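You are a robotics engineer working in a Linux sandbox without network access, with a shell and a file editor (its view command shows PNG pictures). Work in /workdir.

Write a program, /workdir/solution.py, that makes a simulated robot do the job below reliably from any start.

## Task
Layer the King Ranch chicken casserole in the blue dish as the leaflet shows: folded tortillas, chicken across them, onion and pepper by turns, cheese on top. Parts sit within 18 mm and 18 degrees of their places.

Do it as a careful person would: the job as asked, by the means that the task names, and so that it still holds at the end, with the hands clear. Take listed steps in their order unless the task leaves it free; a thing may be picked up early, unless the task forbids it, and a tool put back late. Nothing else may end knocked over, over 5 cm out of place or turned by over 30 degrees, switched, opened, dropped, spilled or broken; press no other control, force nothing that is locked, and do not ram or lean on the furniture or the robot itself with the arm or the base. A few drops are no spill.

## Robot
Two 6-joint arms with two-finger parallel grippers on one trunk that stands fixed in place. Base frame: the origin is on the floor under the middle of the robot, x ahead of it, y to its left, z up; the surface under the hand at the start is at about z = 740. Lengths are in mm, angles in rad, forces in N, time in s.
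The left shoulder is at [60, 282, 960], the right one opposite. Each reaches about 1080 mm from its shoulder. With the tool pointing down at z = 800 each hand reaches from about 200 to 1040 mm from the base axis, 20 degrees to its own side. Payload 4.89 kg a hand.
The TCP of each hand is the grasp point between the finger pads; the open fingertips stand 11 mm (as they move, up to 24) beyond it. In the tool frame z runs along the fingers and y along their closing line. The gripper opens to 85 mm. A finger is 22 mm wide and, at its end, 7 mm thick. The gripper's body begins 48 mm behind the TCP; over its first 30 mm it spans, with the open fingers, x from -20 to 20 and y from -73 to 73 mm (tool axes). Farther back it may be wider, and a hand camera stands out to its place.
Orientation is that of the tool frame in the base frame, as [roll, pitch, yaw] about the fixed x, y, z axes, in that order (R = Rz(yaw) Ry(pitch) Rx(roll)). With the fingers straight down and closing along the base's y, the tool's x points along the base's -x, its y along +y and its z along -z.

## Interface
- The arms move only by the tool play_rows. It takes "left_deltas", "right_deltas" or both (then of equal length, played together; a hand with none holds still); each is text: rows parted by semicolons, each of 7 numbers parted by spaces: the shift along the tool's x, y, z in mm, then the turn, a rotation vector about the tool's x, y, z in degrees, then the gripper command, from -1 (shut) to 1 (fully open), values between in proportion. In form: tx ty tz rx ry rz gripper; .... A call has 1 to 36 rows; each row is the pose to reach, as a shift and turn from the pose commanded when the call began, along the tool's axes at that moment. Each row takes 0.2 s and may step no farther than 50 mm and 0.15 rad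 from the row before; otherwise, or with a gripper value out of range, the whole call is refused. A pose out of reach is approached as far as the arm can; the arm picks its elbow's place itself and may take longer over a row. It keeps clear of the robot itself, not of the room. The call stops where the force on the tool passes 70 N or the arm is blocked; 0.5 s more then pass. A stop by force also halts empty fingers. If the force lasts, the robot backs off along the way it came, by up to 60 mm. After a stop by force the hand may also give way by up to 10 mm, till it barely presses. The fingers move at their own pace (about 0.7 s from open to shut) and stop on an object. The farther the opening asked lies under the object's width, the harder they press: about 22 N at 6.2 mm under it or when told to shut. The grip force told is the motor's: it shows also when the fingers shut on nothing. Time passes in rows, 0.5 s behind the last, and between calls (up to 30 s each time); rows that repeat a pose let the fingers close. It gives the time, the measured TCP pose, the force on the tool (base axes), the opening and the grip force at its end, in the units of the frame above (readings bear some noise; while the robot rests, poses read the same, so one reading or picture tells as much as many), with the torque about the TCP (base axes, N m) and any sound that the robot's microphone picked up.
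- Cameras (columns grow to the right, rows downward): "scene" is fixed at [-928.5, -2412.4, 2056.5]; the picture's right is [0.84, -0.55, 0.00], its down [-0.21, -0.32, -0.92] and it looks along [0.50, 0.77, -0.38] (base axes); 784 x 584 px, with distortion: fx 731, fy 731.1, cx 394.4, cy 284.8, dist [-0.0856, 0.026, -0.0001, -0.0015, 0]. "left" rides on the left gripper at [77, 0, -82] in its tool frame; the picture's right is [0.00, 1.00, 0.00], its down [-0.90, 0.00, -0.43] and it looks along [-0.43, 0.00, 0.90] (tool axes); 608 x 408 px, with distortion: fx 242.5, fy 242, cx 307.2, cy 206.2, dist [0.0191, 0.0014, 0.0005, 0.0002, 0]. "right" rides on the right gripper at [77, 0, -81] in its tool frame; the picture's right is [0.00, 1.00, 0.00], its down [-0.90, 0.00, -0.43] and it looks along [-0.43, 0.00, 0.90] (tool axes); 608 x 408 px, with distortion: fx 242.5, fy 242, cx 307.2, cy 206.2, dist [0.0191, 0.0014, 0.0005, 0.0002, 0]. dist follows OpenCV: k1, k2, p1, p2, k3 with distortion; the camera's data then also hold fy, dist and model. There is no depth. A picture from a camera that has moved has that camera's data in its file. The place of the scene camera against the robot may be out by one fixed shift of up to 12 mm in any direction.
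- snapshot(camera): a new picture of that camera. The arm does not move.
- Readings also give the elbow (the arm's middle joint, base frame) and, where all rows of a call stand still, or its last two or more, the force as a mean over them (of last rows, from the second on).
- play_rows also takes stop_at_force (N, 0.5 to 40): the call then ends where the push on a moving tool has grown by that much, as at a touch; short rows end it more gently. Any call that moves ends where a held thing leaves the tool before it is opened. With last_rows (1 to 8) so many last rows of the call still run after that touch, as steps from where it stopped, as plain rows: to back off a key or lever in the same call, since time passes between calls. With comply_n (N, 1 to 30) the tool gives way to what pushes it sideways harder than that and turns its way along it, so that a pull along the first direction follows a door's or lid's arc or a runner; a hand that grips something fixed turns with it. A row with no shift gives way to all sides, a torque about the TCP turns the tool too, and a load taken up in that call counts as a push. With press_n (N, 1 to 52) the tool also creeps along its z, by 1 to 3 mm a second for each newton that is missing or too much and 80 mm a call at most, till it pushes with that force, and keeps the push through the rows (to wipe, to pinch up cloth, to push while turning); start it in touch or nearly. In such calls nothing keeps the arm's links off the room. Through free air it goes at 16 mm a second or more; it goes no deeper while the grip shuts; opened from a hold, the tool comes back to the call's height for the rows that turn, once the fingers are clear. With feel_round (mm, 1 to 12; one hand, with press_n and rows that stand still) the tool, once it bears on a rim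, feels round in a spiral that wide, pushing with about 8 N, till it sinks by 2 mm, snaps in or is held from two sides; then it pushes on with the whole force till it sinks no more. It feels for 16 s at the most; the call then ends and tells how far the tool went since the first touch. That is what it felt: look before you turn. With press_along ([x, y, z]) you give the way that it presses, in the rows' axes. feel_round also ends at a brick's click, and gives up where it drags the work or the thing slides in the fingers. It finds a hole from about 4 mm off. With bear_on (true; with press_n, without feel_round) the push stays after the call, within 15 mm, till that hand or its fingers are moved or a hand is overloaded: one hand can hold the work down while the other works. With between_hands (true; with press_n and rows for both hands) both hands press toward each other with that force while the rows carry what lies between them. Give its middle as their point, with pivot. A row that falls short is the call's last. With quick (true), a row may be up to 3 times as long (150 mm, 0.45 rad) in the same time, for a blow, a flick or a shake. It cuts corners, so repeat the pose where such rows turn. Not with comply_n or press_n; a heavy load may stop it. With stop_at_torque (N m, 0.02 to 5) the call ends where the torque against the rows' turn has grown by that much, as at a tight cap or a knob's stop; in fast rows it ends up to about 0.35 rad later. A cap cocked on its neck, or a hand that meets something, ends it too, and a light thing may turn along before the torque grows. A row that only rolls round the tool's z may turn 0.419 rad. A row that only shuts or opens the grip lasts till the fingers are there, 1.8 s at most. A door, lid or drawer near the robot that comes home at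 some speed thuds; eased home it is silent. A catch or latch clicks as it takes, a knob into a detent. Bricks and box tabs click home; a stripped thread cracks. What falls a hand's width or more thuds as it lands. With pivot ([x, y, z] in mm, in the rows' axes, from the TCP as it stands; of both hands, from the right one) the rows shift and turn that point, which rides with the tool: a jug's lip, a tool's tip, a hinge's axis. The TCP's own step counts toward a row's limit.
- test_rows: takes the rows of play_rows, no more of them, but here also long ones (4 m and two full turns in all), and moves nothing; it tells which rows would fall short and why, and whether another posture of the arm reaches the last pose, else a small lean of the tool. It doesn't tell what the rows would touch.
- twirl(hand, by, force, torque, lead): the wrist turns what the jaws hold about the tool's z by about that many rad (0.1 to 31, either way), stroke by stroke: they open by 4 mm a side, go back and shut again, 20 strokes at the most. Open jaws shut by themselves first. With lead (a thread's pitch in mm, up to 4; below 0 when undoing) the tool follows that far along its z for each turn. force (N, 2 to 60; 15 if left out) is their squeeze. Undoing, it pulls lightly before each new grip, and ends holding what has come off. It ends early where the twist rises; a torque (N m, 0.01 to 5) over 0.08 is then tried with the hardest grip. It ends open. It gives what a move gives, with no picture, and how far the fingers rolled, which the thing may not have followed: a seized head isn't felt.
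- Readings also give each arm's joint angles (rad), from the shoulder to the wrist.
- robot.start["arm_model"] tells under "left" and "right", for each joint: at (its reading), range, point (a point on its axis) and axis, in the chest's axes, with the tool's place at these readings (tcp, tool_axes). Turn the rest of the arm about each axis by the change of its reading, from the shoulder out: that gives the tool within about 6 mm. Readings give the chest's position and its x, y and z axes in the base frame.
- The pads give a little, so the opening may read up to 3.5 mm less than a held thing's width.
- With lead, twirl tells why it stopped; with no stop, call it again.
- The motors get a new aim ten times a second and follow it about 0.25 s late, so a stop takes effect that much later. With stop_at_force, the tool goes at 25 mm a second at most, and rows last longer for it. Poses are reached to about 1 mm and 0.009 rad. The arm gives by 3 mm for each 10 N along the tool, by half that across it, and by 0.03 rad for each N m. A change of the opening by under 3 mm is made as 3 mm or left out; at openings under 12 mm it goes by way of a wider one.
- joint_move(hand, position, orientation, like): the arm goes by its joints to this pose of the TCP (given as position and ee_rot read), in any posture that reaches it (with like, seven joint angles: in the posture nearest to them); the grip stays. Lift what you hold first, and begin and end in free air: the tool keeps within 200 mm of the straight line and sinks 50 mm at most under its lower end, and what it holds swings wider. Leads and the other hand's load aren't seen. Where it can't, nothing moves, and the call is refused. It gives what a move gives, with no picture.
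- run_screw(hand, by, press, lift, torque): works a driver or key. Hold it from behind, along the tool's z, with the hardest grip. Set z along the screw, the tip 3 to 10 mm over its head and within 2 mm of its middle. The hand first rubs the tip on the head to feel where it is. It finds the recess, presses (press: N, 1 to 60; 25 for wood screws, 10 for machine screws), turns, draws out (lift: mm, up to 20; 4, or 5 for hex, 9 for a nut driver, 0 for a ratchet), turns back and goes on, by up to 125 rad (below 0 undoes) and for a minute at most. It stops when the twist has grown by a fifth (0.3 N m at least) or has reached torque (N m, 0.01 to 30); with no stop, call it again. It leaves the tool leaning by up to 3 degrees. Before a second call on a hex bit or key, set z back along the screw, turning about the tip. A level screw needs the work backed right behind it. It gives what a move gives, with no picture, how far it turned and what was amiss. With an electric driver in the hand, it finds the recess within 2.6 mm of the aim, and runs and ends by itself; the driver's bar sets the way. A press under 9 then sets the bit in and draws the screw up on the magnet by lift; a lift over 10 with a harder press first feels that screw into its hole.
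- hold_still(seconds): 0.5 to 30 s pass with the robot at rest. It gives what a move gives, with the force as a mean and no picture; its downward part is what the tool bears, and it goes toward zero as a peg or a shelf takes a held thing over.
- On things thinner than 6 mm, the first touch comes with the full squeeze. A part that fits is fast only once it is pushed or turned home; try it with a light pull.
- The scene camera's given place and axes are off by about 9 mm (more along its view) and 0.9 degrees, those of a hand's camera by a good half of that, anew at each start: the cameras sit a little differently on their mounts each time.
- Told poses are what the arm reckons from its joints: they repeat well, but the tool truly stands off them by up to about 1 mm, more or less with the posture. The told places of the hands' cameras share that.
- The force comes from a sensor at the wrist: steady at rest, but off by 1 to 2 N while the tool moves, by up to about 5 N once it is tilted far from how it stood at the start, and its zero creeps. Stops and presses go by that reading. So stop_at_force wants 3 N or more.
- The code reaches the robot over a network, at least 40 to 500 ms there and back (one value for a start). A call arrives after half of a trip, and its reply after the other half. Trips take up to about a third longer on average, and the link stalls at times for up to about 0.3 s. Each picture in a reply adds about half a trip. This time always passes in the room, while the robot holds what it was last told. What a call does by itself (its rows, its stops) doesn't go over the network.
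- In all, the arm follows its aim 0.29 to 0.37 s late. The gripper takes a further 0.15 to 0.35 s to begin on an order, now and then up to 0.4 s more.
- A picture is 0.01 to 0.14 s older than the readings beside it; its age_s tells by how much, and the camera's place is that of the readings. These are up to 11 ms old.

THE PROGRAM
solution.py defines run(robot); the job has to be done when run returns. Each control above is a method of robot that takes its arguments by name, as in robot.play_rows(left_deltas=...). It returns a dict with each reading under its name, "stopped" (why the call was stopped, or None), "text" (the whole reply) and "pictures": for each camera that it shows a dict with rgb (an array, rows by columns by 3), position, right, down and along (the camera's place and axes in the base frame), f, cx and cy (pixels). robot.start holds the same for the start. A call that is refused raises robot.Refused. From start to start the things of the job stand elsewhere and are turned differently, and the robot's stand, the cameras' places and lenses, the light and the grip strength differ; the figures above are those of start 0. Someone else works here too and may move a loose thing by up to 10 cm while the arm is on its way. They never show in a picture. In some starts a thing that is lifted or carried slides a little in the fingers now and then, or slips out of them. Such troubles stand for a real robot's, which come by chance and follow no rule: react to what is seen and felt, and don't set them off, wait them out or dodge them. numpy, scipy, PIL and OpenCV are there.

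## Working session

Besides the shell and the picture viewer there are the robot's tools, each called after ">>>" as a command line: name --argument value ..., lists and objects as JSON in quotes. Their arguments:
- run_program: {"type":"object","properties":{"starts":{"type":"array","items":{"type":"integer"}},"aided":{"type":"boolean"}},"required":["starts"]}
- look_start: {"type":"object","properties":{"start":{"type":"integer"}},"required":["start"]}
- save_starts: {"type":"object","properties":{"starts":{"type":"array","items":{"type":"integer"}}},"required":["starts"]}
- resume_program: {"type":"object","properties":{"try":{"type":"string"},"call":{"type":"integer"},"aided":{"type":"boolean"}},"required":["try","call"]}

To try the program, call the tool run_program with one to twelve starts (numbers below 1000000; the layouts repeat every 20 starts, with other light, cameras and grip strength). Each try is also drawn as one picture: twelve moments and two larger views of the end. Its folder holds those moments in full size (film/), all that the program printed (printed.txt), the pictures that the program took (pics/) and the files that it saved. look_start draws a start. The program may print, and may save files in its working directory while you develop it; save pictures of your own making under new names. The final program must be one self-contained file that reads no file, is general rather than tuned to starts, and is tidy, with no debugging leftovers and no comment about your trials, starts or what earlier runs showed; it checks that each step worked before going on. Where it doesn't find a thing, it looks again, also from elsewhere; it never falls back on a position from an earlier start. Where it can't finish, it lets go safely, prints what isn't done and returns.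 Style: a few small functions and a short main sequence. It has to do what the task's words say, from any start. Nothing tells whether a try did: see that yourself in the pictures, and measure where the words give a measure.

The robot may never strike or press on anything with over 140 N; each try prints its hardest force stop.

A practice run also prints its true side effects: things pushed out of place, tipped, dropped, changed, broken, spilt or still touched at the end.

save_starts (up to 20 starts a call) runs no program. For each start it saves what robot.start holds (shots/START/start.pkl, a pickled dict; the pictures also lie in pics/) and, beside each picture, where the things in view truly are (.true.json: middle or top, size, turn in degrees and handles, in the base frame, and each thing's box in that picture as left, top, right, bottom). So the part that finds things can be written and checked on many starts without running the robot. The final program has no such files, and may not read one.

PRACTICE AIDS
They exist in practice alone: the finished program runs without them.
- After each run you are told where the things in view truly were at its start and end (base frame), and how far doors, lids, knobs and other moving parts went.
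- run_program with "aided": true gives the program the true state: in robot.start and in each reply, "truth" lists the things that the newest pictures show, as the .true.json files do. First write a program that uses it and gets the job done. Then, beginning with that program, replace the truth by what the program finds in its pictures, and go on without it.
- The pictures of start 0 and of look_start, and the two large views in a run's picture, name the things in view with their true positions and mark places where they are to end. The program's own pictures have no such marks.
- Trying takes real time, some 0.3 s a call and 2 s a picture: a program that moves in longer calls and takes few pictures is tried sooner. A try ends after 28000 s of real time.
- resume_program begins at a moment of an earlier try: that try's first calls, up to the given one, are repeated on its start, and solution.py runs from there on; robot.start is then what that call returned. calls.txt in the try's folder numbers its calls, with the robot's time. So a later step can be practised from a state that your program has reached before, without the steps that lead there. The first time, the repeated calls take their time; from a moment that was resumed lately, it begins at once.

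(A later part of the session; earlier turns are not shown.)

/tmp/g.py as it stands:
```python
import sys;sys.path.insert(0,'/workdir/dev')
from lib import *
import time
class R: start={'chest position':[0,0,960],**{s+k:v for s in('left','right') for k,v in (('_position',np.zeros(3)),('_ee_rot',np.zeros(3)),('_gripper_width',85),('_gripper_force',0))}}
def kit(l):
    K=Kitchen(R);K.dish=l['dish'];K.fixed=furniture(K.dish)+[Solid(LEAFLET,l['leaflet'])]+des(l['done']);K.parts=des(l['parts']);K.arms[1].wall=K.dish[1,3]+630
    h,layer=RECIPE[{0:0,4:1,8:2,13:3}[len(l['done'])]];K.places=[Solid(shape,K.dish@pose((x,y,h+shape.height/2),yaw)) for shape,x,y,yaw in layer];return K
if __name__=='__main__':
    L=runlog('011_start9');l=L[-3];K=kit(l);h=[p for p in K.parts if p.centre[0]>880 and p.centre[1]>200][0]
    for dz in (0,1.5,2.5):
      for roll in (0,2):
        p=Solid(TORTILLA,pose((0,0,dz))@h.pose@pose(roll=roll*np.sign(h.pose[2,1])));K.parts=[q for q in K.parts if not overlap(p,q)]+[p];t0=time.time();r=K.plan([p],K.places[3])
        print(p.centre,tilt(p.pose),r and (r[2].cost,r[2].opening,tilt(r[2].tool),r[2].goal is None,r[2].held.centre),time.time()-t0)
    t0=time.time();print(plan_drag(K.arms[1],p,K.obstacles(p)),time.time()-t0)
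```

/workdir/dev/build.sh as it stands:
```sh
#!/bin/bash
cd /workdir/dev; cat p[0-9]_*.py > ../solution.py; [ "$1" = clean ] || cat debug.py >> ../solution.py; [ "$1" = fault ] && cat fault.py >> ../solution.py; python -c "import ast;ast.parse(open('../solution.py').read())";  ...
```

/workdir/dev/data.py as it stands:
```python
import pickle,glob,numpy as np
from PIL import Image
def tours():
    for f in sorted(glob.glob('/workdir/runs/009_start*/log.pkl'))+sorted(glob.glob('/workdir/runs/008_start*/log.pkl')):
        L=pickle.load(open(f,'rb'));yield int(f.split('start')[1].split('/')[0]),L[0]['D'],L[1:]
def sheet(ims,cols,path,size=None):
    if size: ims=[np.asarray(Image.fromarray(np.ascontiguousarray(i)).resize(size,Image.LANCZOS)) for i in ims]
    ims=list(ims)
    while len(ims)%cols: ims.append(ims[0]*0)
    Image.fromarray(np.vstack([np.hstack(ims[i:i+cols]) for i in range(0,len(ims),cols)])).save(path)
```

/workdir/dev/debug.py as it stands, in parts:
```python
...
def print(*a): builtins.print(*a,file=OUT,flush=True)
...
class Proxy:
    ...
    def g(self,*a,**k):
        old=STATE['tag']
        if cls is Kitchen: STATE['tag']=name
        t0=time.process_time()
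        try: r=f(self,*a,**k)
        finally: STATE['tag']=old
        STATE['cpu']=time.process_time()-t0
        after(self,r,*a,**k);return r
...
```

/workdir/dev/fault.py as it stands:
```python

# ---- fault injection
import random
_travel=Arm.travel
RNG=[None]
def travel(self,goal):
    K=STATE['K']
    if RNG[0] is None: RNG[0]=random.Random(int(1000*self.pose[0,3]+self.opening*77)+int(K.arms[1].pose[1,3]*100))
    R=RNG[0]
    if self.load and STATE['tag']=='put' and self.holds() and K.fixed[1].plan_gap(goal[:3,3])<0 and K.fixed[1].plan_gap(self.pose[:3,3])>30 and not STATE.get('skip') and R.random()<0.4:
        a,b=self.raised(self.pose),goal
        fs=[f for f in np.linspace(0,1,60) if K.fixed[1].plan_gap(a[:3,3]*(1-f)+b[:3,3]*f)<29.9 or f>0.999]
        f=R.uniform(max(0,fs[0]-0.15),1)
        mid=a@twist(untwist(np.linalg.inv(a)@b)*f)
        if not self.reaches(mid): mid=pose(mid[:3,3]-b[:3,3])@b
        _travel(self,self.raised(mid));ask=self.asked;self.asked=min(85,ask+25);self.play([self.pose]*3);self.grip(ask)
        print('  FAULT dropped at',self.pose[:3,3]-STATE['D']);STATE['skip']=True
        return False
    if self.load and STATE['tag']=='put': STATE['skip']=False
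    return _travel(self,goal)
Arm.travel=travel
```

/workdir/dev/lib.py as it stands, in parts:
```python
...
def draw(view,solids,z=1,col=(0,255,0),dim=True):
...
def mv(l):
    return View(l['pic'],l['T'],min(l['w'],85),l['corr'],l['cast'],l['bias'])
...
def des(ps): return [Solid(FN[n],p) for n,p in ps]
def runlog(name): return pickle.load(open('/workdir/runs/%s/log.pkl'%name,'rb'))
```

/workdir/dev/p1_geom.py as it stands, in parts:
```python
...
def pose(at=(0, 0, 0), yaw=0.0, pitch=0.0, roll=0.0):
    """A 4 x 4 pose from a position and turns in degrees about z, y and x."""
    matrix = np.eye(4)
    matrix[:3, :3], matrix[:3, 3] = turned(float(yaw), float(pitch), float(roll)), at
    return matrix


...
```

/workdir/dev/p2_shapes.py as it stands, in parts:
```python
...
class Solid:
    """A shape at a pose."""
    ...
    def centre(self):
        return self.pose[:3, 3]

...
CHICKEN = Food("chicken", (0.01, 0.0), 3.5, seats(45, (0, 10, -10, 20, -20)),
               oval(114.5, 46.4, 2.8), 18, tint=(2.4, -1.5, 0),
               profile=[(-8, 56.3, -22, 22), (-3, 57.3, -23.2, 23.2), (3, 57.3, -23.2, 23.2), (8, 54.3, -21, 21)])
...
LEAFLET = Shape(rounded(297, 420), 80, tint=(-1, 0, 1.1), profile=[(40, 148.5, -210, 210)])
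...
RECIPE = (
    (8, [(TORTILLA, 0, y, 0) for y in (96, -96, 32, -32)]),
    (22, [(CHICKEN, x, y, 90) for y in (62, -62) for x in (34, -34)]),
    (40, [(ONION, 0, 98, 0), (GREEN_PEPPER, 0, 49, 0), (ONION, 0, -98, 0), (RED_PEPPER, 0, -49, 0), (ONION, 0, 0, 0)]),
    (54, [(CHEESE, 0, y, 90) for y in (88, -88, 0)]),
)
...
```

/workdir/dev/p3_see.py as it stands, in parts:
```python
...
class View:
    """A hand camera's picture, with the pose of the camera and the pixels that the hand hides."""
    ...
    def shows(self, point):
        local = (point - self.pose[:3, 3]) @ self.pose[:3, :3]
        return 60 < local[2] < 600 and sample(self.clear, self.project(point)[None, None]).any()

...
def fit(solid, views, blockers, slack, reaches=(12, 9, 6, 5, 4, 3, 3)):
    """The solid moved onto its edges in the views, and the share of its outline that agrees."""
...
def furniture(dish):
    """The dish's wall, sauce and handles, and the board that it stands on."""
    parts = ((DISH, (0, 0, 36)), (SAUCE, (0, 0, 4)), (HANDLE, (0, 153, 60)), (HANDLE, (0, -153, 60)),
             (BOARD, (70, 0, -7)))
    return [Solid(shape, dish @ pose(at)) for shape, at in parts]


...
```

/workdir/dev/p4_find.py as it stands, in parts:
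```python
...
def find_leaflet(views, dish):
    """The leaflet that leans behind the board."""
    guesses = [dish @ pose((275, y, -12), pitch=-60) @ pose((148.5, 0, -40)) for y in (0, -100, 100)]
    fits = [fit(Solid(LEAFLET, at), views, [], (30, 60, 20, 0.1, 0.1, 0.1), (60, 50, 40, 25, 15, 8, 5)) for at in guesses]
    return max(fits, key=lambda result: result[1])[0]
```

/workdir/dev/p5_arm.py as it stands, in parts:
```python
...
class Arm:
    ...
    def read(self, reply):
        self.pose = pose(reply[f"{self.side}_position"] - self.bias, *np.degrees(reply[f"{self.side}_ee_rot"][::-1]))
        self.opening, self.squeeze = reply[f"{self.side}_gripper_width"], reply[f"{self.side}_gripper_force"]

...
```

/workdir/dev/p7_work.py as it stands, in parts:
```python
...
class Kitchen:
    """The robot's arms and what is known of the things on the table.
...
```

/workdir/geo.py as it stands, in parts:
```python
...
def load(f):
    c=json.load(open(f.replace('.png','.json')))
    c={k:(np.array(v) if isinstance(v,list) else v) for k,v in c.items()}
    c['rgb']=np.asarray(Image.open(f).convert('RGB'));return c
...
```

```bash
cd /workdir/dev; sed -i 's/plan_gap(self.pose\[:3,3\])>30/plan_gap(self.pose[:3,3])>29.9/' fault.py; grep -B8 -A6 -E "GONE|SLID" ../runs/014_start15/log.txt | cut -c1-200 | head -70; head -1 ../runs/014_start15/log.txt; cat > /tmp/k.py <<'E'
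exec(open('/tmp/g.py').read().split("if __name__")[0])
from PIL import Image
L=runlog('014_start15')
for i,l in enumerate(L):
    ph=[p for p in des(l['parts']) if p.shape is CHICKEN and p.centre[0]>880]
    if ph: break
print(i,l['tag'],L[i-1]['tag'],l['n'],ph[0].centre)
K=kit(l)
ims=[draw(mv(L[j]),ph+[K.fixed[5]]) for j in range(1,i) if mv(L[j]).shows(ph[0].centre)]
print(len(ims))
ims=ims[-6:]+[np.zeros_like(ims[0])]*6
Image.fromarray(np.vstack([np.hstack(ims[:3]),np.hstack(ims[3:6])])).save('/tmp/o.png')
E
python /tmp/k.py
```

```text
  pick True last 0.87 1.0
   inhand err [-1.5 -0.7 -0.6] yaw -0 tilt 5 0 
   grip 55.0 -> 55.2 0.1N
  put tortilla@[ -0. -32. 769.] y-0 t0
  seen tor 0 -33 769 y-0 t0 | tor 1 -93 769 y-1 t1 | tor 1 32 768 y-0 t0 | tor 2 93 768 y-0 t1
  truth fol 1 -33 769 y-90 t0 | fol 1 -93 769 y-90 t0 | fol 2 93 769 y-90 t0 | fol 1 32 769 y-90 t0
  plan 5 chicken@[ 34.1  62.  785. ] y90 t0 -> left cost 3.6 open 59 tilt 31 held [-0.   0.  15.4]  cpu 0
  ASTRAY None ['chicken@[ 201.6 -230.9  762.9] y56 t0 1.02 err [-0.8  0.4 -0.1] tilt 0'] cpu 2
#119 t=271 examine GONE chicken@[ 317.  -140.5  786. ] y94 t31 None None
  plan 4 chicken@[ 34.1  62.  785. ] y90 t0 -> right cost 1.8 open 59 tilt 0 held [-0.   0.  15.4]  cpu 0
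#126 t=288 examine chicken@[ 200.8 -230.5  762.4] y57 t0 0.97 err [-1.7  0.7 -0.6] tilt 0
  plan 1 chicken@[ 34.1  62.  785. ] y90 t0 -> right cost 1.8 open 59 tilt 0 held [-0.   0.  15.4]  cpu 0
   grip 41.5 -> 43.6 5.2N
  pick True last 0.96 0.9
   inhand err [-0.3 -0.3  0.1] yaw 0 tilt 5 5 
--
  put onion@[ -0.1 -95.5 801. ] y-0 t0
  seen oni -1 98 800 y1 t0 | oni 0 -96 800 y-1 t0 | gre 1 47 800 y1 t0
  truth hal 0 97 801 y-90 t0 | hal 1 -97 801 y-90 t0 | gre 1 46 801 y-89 t0
  plan 1 red pepper@[ -0.1 -49.  801. ] y-0 t0 -> left cost 10.6 open 23 tilt 19 held [-25.   13.3  21. ]  cpu 1
#269 t=602 examine red pepper@[187.  403.8 758.6] y133 t36 0.90 err [-2.5  0.  -0.4] tilt 33
  plan 1 red pepper@[ -0.1 -49.  801. ] y-0 t0 -> left cost 10.0 open 23 tilt 24 held [-25.   13.3  22. ]  cpu 1
   grip 7.0 -> 10.4 11.3N
  pick True last 0.97 1.7
   inhand err [-2.8  0.1  4.2] yaw 3 tilt 6 5 SLID
   grip 14.0 -> 13.6 0.1N
  put red pepper@[ -0.1 -49.  801. ] y-0 t0
  seen oni -1 98 800 y0 t0 | gre 1 47 799 y1 t0 | red 2 -48 800 y3 t0 | oni 1 -96 800 y0 t0
  truth hal 0 97 801 y-90 t0 | hal 1 -97 801 y-90 t0 | gre 1 46 801 y-89 t0 | red 2 -49 801 y-88 t0
  plan 2 onion@[  0.   0. 801.] y-0 t0 -> right cost 3.6 open 58 tilt 1 held [-0.   0.  18.6]  cpu 0
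#290 t=653 examine onion@[ -73.1 -398.3  759.3] y43 t0 0.97 err [-1.6  0.9 -1.7] tilt 0
  plan 1 onion@[  0.   0. 801.] y-0 t0 -> right cost 3.6 open 58 tilt 0 held [-0.   0.  18.6]  cpu 0
   grip 40.8 -> 43.2 4.6N
  pick True last 0.99 0.9
   inhand err [0.1 0.  7.2] yaw 0 tilt 1 0 SLID
   grip 49.0 -> 49.6 0.0N
  put onion@[  0.   0. 801.] y-0 t0
  seen oni -3 0 800 y0 t0 | oni -1 98 800 y1 t0 | red 1 -49 800 y3 t0 | gre 1 47 799 y1 t0 | oni 0 -97 800 y-0 t0
  truth hal -1 0 801 y-90 t0 | hal 0 97 801 y-90 t0 | hal 1 -97 801 y-90 t0 | gre 1 46 801 y-89 t0 | red 2 -49 801 y-88 t0
  plan 3 cheese@[  0.1  88.  813. ] y90 t0 -> right cost 0.5 open 64 tilt 0 held [-0.   0.  18.6]  cpu 0
#310 t=690 examine cheese@[204.7  14.3 757.9] y32 t0 1.00 err [-1.8  0.5 -1.1] tilt 0
dish [578.6  20.2 754.    0.    0.   -0.1] bias [ 1.8 -0.8  0. ] leaflet [968.2 146.2 844.5] parts 17 [4, 5, 3, 1, 1, 3] cpu 54
15 examine get_ready 33 [ 895.5 -120.2  786. ]
10
```

View /tmp/o.png

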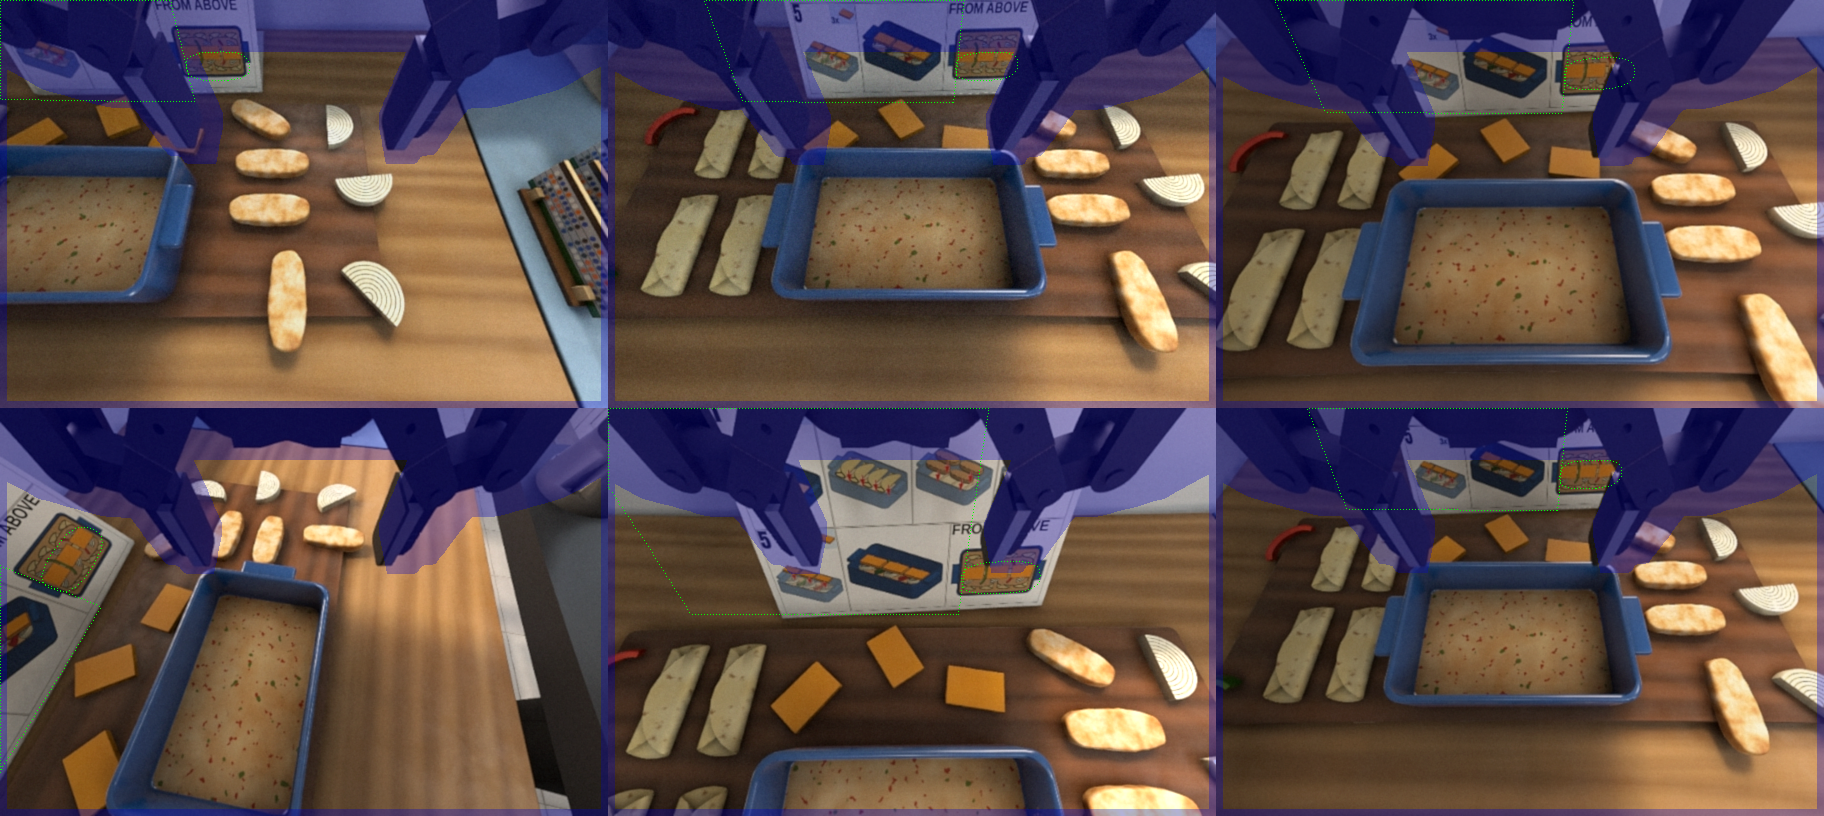

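```bash
cd /workdir/dev; cat > /tmp/l.py <<'E'
exec(open('/tmp/g.py').read().split("if __name__")[0])
import sys
from PIL import Image
def views(L):
    l=[x for x in L if x['tag']!='get_ready'][0];G=[x for x in L if x['tag']=='get_ready'][1:]
    last={s:[x for x in L if x['side']==s and x['tag']!='get_ready'] for s in('left','right')}
    V=[]
    for x in G:
        if not last[x['side']]: continue
        z=last[x['side']][0];V.append(View(x['pic'],pose(-z['bias'])@x['T'],min(x['w'],85),z['corr'],z['cast'],z['bias']))
    return V,l['dish'],l
if __name__=='__main__':
  for name in sys.argv[1:]:
    V,D,l=views(runlog(name));out=[]
    for y in (0,-100,100):
        at=D@pose((275, y, -12), pitch=-60) @ pose((148.5, 0, -40))
        s,sure=fit(Solid(LEAFLET, at), V, [], (30, 60, 20, 0.1, 0.1, 0.1), (60, 50, 40, 25, 15, 8, 5));out.append('%s %.2f'%(s.centre-D[:3,3],sure))
    print(name,*out)
E
cd ../runs; ls -d 011* 012* 014* | xargs -P 8 -n 3 python /tmp/l.py; nproc
```

```text
014_start18 [391.4   0.2  96.1] 0.92 [392.3 -85.   94.1] 0.70 [391.9 139.2  94.7] 0.65
014_start19 [392.9  16.8  96.2] 0.89 [ 393.  -102.3   95.6] 0.61 [393.8 116.1  94.8] 0.63
012_start9 [391.3   0.1  96.8] 0.92 [ 391.8 -118.7   95.6] 0.68 [391.6 138.9  96.1] 0.63
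014_start15 [388.3  -8.4  94.7] 0.51 [391.5 -97.8  92.8] 0.38 [388.9 125.6  88.1] 0.34
014_start17 [392.1   0.5  95.3] 0.88 [392.4 -87.   94.1] 0.65 [392.4 139.   93.7] 0.63
011_start1 [390.6  -5.9  91.9] 0.50 [ 388.4 -101.6   94. ] 0.46 [390.2 111.9  94. ] 0.81
011_start10 [391.5   0.3  94.8] 0.85 [ 392.  -118.4   93.1] 0.64 [391.9 139.1  93.2] 0.66
011_start11 [383.5  36.   93.6] 0.88 [382.9 -81.8  92.7] 0.65 [383.5  36.   93.6] 0.88
011_start12 [392.5   5.7  97.6] 0.86 [ 394.  -113.8   95.9] 0.58 [393.5 144.3  95.1] 0.61
011_start13 [390.   33.7  94.6] 0.83 [389.8 -84.3  93.1] 0.62 [390.6  74.9  93.4] 0.64
011_start14 [392.    0.1  95.6] 0.93 [393.2 -86.4  93.6] 0.69 [392.1 138.7  94.5] 0.66
011_start16 [379.8  27.6  93.9] 0.91 [379.1 -91.1  93. ] 0.65 [379.8  27.7  93.9] 0.91
011_start3 [393.4 -59.8  96.4] 0.86 [393.5 -59.8  96.4] 0.86 [395.   80.   94.1] 0.66
011_start4 [377.4   2.7  96.8] 0.76 [ 380.2 -115.7   94.6] 0.56 [378.  140.5  94.5] 0.62
012_start13 [390.   33.6  94.8] 0.83 [389.6 -84.4  93.5] 0.62 [390.   33.6  94.8] 0.84
012_start5 [385.6  15.8  93.6] 0.79 [ 384.5 -103.3   92.4] 0.61 [386.9 102.7  91.8] 0.57
012_start6 [391.2   0.3  95.5] 0.84 [ 391.3 -119.3   94.8] 0.60 [391.1 139.6  94.9] 0.62
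011_start5 [385.5  15.9  93.6] 0.79 [ 384.9 -102.7   91.7] 0.60 [385.5 102.7  88.6] 0.08
011_start8 [383.3  34.3  95.8] 0.83 [386.4 -85.4  92.6] 0.63 [383.3  34.3  95.8] 0.83
011_start9 [391.9  -0.2  96. ] 0.94 [ 392.  -118.2   94.8] 0.64 [392.  138.7  95.1] 0.68
2
```

```bash
cd /workdir; python - <<'E'
import json,glob
for s in (1,3,15):
    f=sorted(glob.glob(f'shots/{s}/**/*scene*.true.json',recursive=True))[0];j=json.load(open(f))
    T=j if isinstance(j,list) else j.get('things',j)
    print(s,set(t['name'] for t in T))
E
cat > /tmp/m.py <<'E'
exec(open('/tmp/l.py').read().split("if __name__")[0])
for name in sys.argv[1:]:
    V,D,l=views(runlog(name));out=[]
    for y,yaw in product((0,-90,90),(0,)):
        at=D@pose((275, y, -12), yaw,pitch=-60) @ pose((148.5, 0, -40))
        s,sure=fit(Solid(LEAFLET, at), V, [], (30, 60, 20, 5, 0.1, 5), (60, 50, 40, 25, 15, 8, 5,5,4));e=Rotation.from_matrix(s.pose[:3,:3]).as_euler('ZYX',degrees=True);out.append('%s %s %.2f'%(s.centre-D[:3,3],e,sure))
    print(name,*out)
E
cd runs; ls -d 011* 014* | xargs -P 2 -n 8 python /tmp/m.py
```

```text
1 {'cheese slice', 'folded tortilla', 'half onion slice', 'chicken piece', 'green pepper strip', 'red pepper strip'}
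3 {'cheese slice', 'folded tortilla', 'half onion slice', 'chicken piece', 'green pepper strip', 'red pepper strip'}
15 {'cheese slice', 'folded tortilla', 'half onion slice', 'chicken piece', 'green pepper strip', 'red pepper strip'}Traceback (most recent call last):
Traceback (most recent call last):
  File "/tmp/m.py", line 1, in <module>
    exec(open('/tmp/l.py').read().split("if __name__")[0])
    ~~~~^^^^^^^^^^^^^^^^^^^^^^^^^^^^^^^^^^^^^^^^^^^^^^^^^^
  File "<string>", line 1
    exec(open('/tmp/g.py').read().split("
                                        ^
SyntaxError: unterminated string literal (detected at line 1)
  File "/tmp/m.py", line 1, in <module>
    exec(open('/tmp/l.py').read().split("if __name__")[0])
    ~~~~^^^^^^^^^^^^^^^^^^^^^^^^^^^^^^^^^^^^^^^^^^^^^^^^^^
  File "<string>", line 1
    exec(open('/tmp/g.py').read().split("
                                        ^
SyntaxError: unterminated string literal (detected at line 1)
```

```bash
cd /workdir/dev; cat > kit.py <<'E'
import sys,time
from lib import *
from PIL import Image
class R: start={'chest position':[0,0,960],**{s+k:v for s in('left','right') for k,v in (('_position',np.zeros(3)),('_ee_rot',np.zeros(3)),('_gripper_width',85),('_gripper_force',0))}}
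def kit(l):
    K=Kitchen(R);K.dish=l['dish'];K.fixed=furniture(K.dish)+[Solid(LEAFLET,l['leaflet'])]+des(l['done']);K.parts=des(l['parts']);K.arms[1].wall=K.dish[1,3]+630
    h,layer=RECIPE[{0:0,4:1,8:2,13:3,16:3}[len(l['done'])]];K.places=[Solid(shape,K.dish@pose((x,y,h+shape.height/2),yaw)) for shape,x,y,yaw in layer];return K
def ready_views(L):
    l=[x for x in L if x['tag']!='get_ready'][0];G=[x for x in L if x['tag']=='get_ready'][1:]
    last={s:[x for x in L if x['side']==s and x['tag']!='get_ready'] for s in('left','right')}
    V=[]
    for x in G:
        if not last[x['side']]: continue
        z=last[x['side']][0];V.append(View(x['pic'],pose(-z['bias'])@x['T'],min(x['w'],85),z['corr'],z['cast'],z['bias']))
    return V,l['dish'],l
E
cat > /tmp/m.py <<'E'
import sys;sys.path.insert(0,'/workdir/dev')
from kit import *
for name in sys.argv[1:]:
    V,D,l=ready_views(runlog(name));out=[]
    for y,yaw in product((0,-90,90),(0,)):
        at=D@pose((275, y, -12), yaw,pitch=-60) @ pose((148.5, 0, -40))
        s,sure=fit(Solid(LEAFLET, at), V, [], (30, 60, 20, 5, 0.1, 5), (60, 50, 40, 25, 15, 8, 5,5,4));e=Rotation.from_matrix(s.pose[:3,:3]).as_euler('ZYX',degrees=True);out.append('%s %s %.2f'%(s.centre-D[:3,3],e,sure))
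    print(name,*out)
E
cd ../runs; ls -d 011* 014* | xargs -P 2 -n 8 python /tmp/m.py
```

```text
011_start4 [378.4   2.7  96.3] [  1.3 -60.   -0.1] 0.88 [ 382.4 -114.6   93.8] [  1.  -60.    0.8] 0.64 [377.2 140.4  93.8] [  0.3 -60.   -0.1] 0.53
011_start5 [385.   16.1  94.5] [ -1.5 -60.    0.1] 0.94 [ 384.2 -103.2   90.8] [ -2.  -60.    1.5] 0.59 [387.6  79.2  92.3] [ -1.3 -60.   -0.3] 0.74
011_start8 [385.1  33.7  94.2] [  0.9 -60.    0.4] 0.95 [388.3 -85.1  91.9] [  0.9 -60.    0.4] 0.69 [385.   33.7  94.2] [  0.9 -60.    0.4] 0.95
011_start9 [392.   -0.2  96. ] [  0.  -60.   -0.1] 0.94 [392.3 -83.9  94.9] [  0.1 -60.   -0.3] 0.70 [393.2 138.8  93.6] [  0.6 -60.   -1.2] 0.68
014_start15 [389.8 -10.3  94.6] [  2.9 -60.   -0.2] 0.92 [394.7 -95.8  92.6] [  2.8 -60.   -0.2] 0.68 [389.  128.7  85.6] [  5.1 -59.9  -4.8] 0.39
014_start17 [392.2   0.6  95.3] [  0.4 -60.   -0.3] 0.90 [392.8 -82.5  94.1] [  0.5 -60.   -0.4] 0.66 [393.6 139.5  91.5] [  1.2 -60.   -1.8] 0.69
014_start18 [391.6   0.2  96.1] [ -0. -60.   0.] 0.92 [392.5 -84.8  94.1] [  0. -60.  -0.] 0.71 [392.7 139.5  93.5] [  0.5 -60.   -1. ] 0.65
014_start19 [392.9  17.1  96.3] [  0.5 -60.   -0.4] 0.90 [ 392.7 -101.6   96.8] [  1.3 -60.   -1.9] 0.63 [394.3  81.   93.9] [  0.8 -60.   -1.2] 0.72
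011_start1 [389.2  -6.6  92.9] [ -1.  -60.    0.1] 0.53 [ 387.2 -101.    93.3] [ -1.5 -60.    0.9] 0.48 [390.  112.1  95.8] [ -1.  -60.   -0.1] 0.91
011_start10 [391.5   0.3  94.8] [ -0. -60.  -0.] 0.85 [392.8 -84.   92.3] [ -0.2 -60.    0.4] 0.73 [392.8 139.2  92.2] [  0.3 -60.   -0.8] 0.67
011_start11 [383.5  36.1  94.3] [ -1.  -60.    0.2] 0.94 [382.2 -82.1  92.6] [ -1.1 -60.    0.5] 0.67 [383.5  36.1  94.3] [ -1.  -60.    0.2] 0.94
011_start12 [393.4   5.7  97.1] [  0.8 -60.   -0.2] 0.90 [395.1 -78.5  95.6] [  1.1 -60.   -0.7] 0.67 [393.8 145.2  93.4] [  1.7 -60.   -1.9] 0.65
011_start13 [390.2  33.4  94.9] [ -1.3 -60.    0.6] 0.90 [389.4 -84.7  92.2] [ -1.5 -60.    1. ] 0.66 [390.1  33.4  94.9] [ -1.3 -60.    0.6] 0.90
011_start14 [392.1   0.1  95.6] [ -0.1 -60.    0.1] 0.93 [393.2 -84.4  93.6] [  0.1 -60.   -0.1] 0.69 [393.  138.9  93.5] [  0.4 -60.   -0.9] 0.67
011_start16 [379.7  27.8  94.5] [ -0.8 -60.    0.1] 0.96 [378.9 -91.3  92.5] [ -1.1 -60.    0.7] 0.68 [379.7  27.8  94.5] [ -0.8 -60.    0.1] 0.96
011_start3 [393.8 -59.3  95.6] [ -0.6 -60.   -0.4] 0.90 [393.8 -59.4  95.6] [ -0.6 -60.   -0.3] 0.90 [397.   79.7  92.9] [ -0.3 -60.   -1. ] 0.70
```

```bash
cd /workdir/dev; cat > ed.py <<'E'
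def sub(f,a,b):
    f='/workdir/dev/'+f;s=open(f).read(); assert s.count(a)==1,(f,a,s.count(a)); open(f,'w').write(s.replace(a,b))
E
python - <<'E'
from ed import sub
sub('p4_find.py','''for y in (0, -100, 100)]
    fits = [fit(Solid(LEAFLET, at), views, [], (30, 60, 20, 0.1, 0.1, 0.1), (60, 50, 40, 25, 15, 8, 5)) for at in guesses]
''','''for y in range(-140, 141, 70)]
    fits = [fit(Solid(LEAFLET, at), views, [], (30, 60, 20, 5, 0.1, 5), (60, 45, 30, 15, 8, 5, 5, 4)) for at in guesses]
''')
E
./build.sh fault
```

```text
1240 ../solution.py
```

>>> run_program --starts '[15,17,2,7]' --aided true

```text
start 15: the program ran to its end; ended at 1561 s after 654 calls; force stops 0; side effects: none; picture: runs/015_start15/film.png
truly, at the start (base frame, mm): folded tortilla middle [565.0, 245.0, 761.0], turned -90.0 degrees; folded tortilla middle [565.0, 325.0, 761.0], turned -90.0 degrees; folded tortilla middle [735.0, 245.0, 761.0], turned -90.0 degrees; folded tortilla middle [735.0, 325.0, 761.0], turned -90.0 degrees; chicken piece middle [492.0, -264.0, 763.0], turned -179.0 degrees; chicken piece middle [610.0, -236.0, 763.0], turned -90.0 degrees; chicken piece middle [690.0, -236.0, 763.0], turned -90.0 degrees; chicken piece middle [781.0, -211.0, 763.0], turned -123.0 degrees; half onion slice middle [507.0, -379.0, 761.0], turned -47.0 degrees; half onion slice middle [642.0, -379.0, 761.0], turned -173.0 degrees; half onion slice middle [768.0, -348.0, 761.0], turned -90.0 degrees; green pepper strip middle [516.0, 435.0, 758.0], turned 17.0 degrees; red pepper strip middle [768.0, 424.0, 759.0], turned 50.0 degrees; cheese slice middle [732.0, 149.0, 759.0], turned -41.0 degrees; cheese slice middle [785.0, 34.0, 759.0], turned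 32.0 degrees; cheese slice middle [739.0, -75.0, 759.0], turned -99.0 degrees
truly, at the end (base frame, mm): folded tortilla middle [580.0, -13.0, 769.0], turned -90.0 degrees; folded tortilla middle [581.0, -74.0, 769.0], turned -90.0 degrees; folded tortilla middle [580.0, 112.0, 769.0], turned -90.0 degrees; folded tortilla middle [582.0, 51.0, 769.0], turned -90.0 degrees; chicken piece middle [545.0, 83.0, 785.0], turned -90.0 degrees; chicken piece middle [615.0, 83.0, 785.0], turned -89.0 degrees; chicken piece middle [614.0, -42.0, 785.0], turned -90.0 degrees; chicken piece middle [544.0, -42.0, 785.0], turned -90.0 degrees; half onion slice middle [507.0, -379.0, 761.0], turned -47.0 degrees; half onion slice middle [579.0, -79.0, 801.0], turned -91.0 degrees; half onion slice middle [580.0, 117.0, 801.0], turned -90.0 degrees; green pepper strip middle [580.0, 67.0, 801.0], turned -90.0 degrees; red pepper strip middle [727.0, 232.0, 766.0], turned -176.0 degrees; cheese slice middle [733.0, 148.0, 759.0], turned -41.0 degrees; cheese slice middle [785.0, 34.0, 759.0], turned 32.0 degrees; cheese slice middle [739.0, -75.0, 759.0], turned -99.0 degrees

start 17: the program ran to its end; ended at 1667 s after 640 calls; force stops 0; side effects: none; picture: runs/015_start17/film.png
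truly, at the start (base frame, mm): folded tortilla middle [565.0, 345.0, 761.0], turned -90.0 degrees; folded tortilla middle [565.0, 425.0, 761.0], turned -90.0 degrees; folded tortilla middle [735.0, 345.0, 761.0], turned -90.0 degrees; folded tortilla middle [769.0, 527.0, 761.0], turned -2.0 degrees; chicken piece middle [530.0, -136.0, 763.0], turned -90.0 degrees; chicken piece middle [610.0, -136.0, 763.0], turned -90.0 degrees; chicken piece middle [690.0, -136.0, 763.0], turned -90.0 degrees; chicken piece middle [770.0, -136.0, 763.0], turned -90.0 degrees; half onion slice middle [448.0, -223.0, 754.0], turned 155.0 degrees; half onion slice middle [645.0, -268.0, 761.0], turned 145.0 degrees; half onion slice middle [824.0, -265.0, 761.0], turned -104.0 degrees; green pepper strip middle [539.0, 522.0, 761.0], turned -36.0 degrees; red pepper strip middle [667.0, 521.0, 761.0], turned 153.0 degrees; cheese slice middle [796.0, 255.0, 759.0], turned 176.0 degrees; cheese slice middle [785.0, 120.0, 759.0], turned -90.0 degrees; cheese slice middle [817.0, 13.0, 759.0], turned 103.0 degrees
truly, at the end (base frame, mm): folded tortilla middle [581.0, 88.0, 769.0], turned -90.0 degrees; folded tortilla middle [580.0, 29.0, 769.0], turned -90.0 degrees; folded tortilla middle [581.0, 152.0, 769.0], turned -90.0 degrees; folded tortilla middle [579.0, 218.0, 769.0], turned -91.0 degrees; chicken piece middle [613.0, 182.0, 785.0], turned -90.0 degrees; chicken piece middle [615.0, 58.0, 785.0], turned -90.0 degrees; chicken piece middle [546.0, 183.0, 785.0], turned -90.0 degrees; chicken piece middle [545.0, 58.0, 785.0], turned -90.0 degrees; half onion slice middle [581.0, 121.0, 801.0], turned -90.0 degrees; half onion slice middle [580.0, 218.0, 801.0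], turned -90.0 degrees; half onion slice middle [581.0, 24.0, 801.0], turned -90.0 degrees; green pepper strip middle [579.0, 167.0, 801.0], turned -89.0 degrees; red pepper strip middle [578.0, 73.0, 801.0], turned -90.0 degrees; cheese slice middle [578.0, 122.0, 813.0], turned -89.0 degrees; cheese slice middle [581.0, 207.0, 813.0], turned -90.0 degrees; cheese slice middle [580.0, 32.0, 813.0], turned 90.0 degrees

start 2: the program ran to its end; ended at 1768 s after 616 calls; force stops 0; side effects: none; picture: runs/015_start2/film.png
truly, at the start (base frame, mm): folded tortilla middle [565.0, 245.0, 761.0], turned -90.0 degrees; folded tortilla middle [565.0, 325.0, 761.0], turned -90.0 degrees; folded tortilla middle [735.0, 245.0, 761.0], turned -90.0 degrees; folded tortilla middle [774.0, 399.0, 761.0], turned -177.0 degrees; chicken piece middle [493.0, -265.0, 763.0], turned -10.0 degrees; chicken piece middle [610.0, -236.0, 763.0], turned -90.0 degrees; chicken piece middle [690.0, -236.0, 763.0], turned -90.0 degrees; chicken piece middle [770.0, -236.0, 763.0], turned -90.0 degrees; half onion slice middle [462.0, -397.0, 756.0], turned -137.0 degrees; half onion slice middle [635.0, -375.0, 761.0], turned 69.0 degrees; half onion slice middle [826.0, -385.0, 761.0], turned -72.0 degrees; green pepper strip middle [531.0, 387.0, 761.0], turned 107.0 degrees; red pepper strip middle [650.0, 406.0, 761.0], turned -128.0 degrees; cheese slice middle [787.0, 141.0, 759.0], turned 83.0 degrees; cheese slice middle [806.0, 34.0, 759.0], turned -114.0 degrees; cheese slice middle [745.0, -111.0, 759.0], turned 126.0 degrees
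truly, at the end (base frame, mm): folded tortilla middle [581.0, -13.0, 769.0], turned -90.0 degrees; folded tortilla middle [573.0, 110.0, 769.0], turned -88.0 degrees; folded tortilla middle [576.0, -74.0, 769.0], turned -88.0 degrees; folded tortilla middle [577.0, 53.0, 769.0], turned 90.0 degrees; chicken piece middle [614.0, 82.0, 785.0], turned -89.0 degrees; chicken piece middle [546.0, -41.0, 785.0], turned -91.0 degrees; chicken piece middle [545.0, 82.0, 785.0], turned -90.0 degrees; chicken piece middle [615.0, -42.0, 785.0], turned -90.0 degrees; half onion slice middle [462.0, -397.0, 756.0], turned -137.0 degrees; half onion slice middle [635.0, -375.0, 761.0], turned 69.0 degrees; half onion slice middle [826.0, -385.0, 761.0], turned -72.0 degrees; green pepper strip middle [531.0, 387.0, 761.0], turned 107.0 degrees; red pepper strip middle [650.0, 406.0, 761.0], turned -128.0 degrees; cheese slice middle [787.0, 141.0, 759.0], turned 83.0 degrees; cheese slice middle [806.0, 34.0, 759.0], turned -114.0 degrees; cheese slice middle [745.0, -111.0, 759.0], turned 126.0 degrees

start 7: the program ran to its end; ended at 676 s after 229 calls; force stops 0; side effects: none; picture: runs/015_start7/film.png
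truly, at the start (base frame, mm): folded tortilla middle [494.0, 192.0, 757.0], turned 104.0 degrees; folded tortilla middle [615.0, 275.0, 761.0], turned -90.0 degrees; folded tortilla middle [785.0, 195.0, 761.0], turned -90.0 degrees; folded tortilla middle [785.0, 275.0, 761.0], turned -90.0 degrees; chicken piece middle [580.0, -286.0, 763.0], turned -90.0 degrees; chicken piece middle [660.0, -286.0, 763.0], turned -90.0 degrees; chicken piece middle [729.0, -270.0, 763.0], turned 91.0 degrees; chicken piece middle [854.0, -303.0, 763.0], turned 149.0 degrees; half onion slice middle [589.0, -456.0, 755.0], turned -67.0 degrees; half onion slice middle [700.0, -398.0, 761.0], turned -90.0 degrees; half onion slice middle [834.0, -395.0, 761.0], turned 83.0 degrees; green pepper strip middle [562.0, 342.0, 761.0], turned -68.0 degrees; red pepper strip middle [689.0, 356.0, 761.0], turned 125.0 degrees; cheese slice middle [813.0, 71.0, 759.0], turned -123.0 degrees; cheese slice middle [785.0, -24.0, 759.0], turned -159.0 degrees; cheese slice middle [836.0, -184.0, 759.0], turned 131.0 degrees
truly, at the end (base frame, mm): folded tortilla middle [630.0, -122.0, 769.0], turned -90.0 degrees; folded tortilla middle [631.0, 65.0, 769.0], turned -89.0 degrees; folded tortilla middle [631.0, 4.0, 769.0], turned -90.0 degrees; folded tortilla middle [638.0, -47.0, 769.0], turned -90.0 degrees; chicken piece middle [580.0, -286.0, 763.0], turned -90.0 degrees; chicken piece middle [660.0, -286.0, 763.0], turned -90.0 degrees; chicken piece middle [729.0, -270.0, 763.0], turned 91.0 degrees; chicken piece middle [854.0, -303.0, 763.0], turned 149.0 degrees; half onion slice middle [589.0, -456.0, 755.0], turned -67.0 degrees; half onion slice middle [700.0, -398.0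, 761.0], turned -90.0 degrees; half onion slice middle [834.0, -395.0, 761.0], turned 83.0 degrees; green pepper strip middle [562.0, 342.0, 761.0], turned -68.0 degrees; red pepper strip middle [689.0, 356.0, 761.0], turned 125.0 degrees; cheese slice middle [813.0, 71.0, 759.0], turned -123.0 degrees; cheese slice middle [785.0, -24.0, 759.0], turned -159.0 degrees; cheese slice middle [836.0, -184.0, 759.0], turned 131.0 degrees
```

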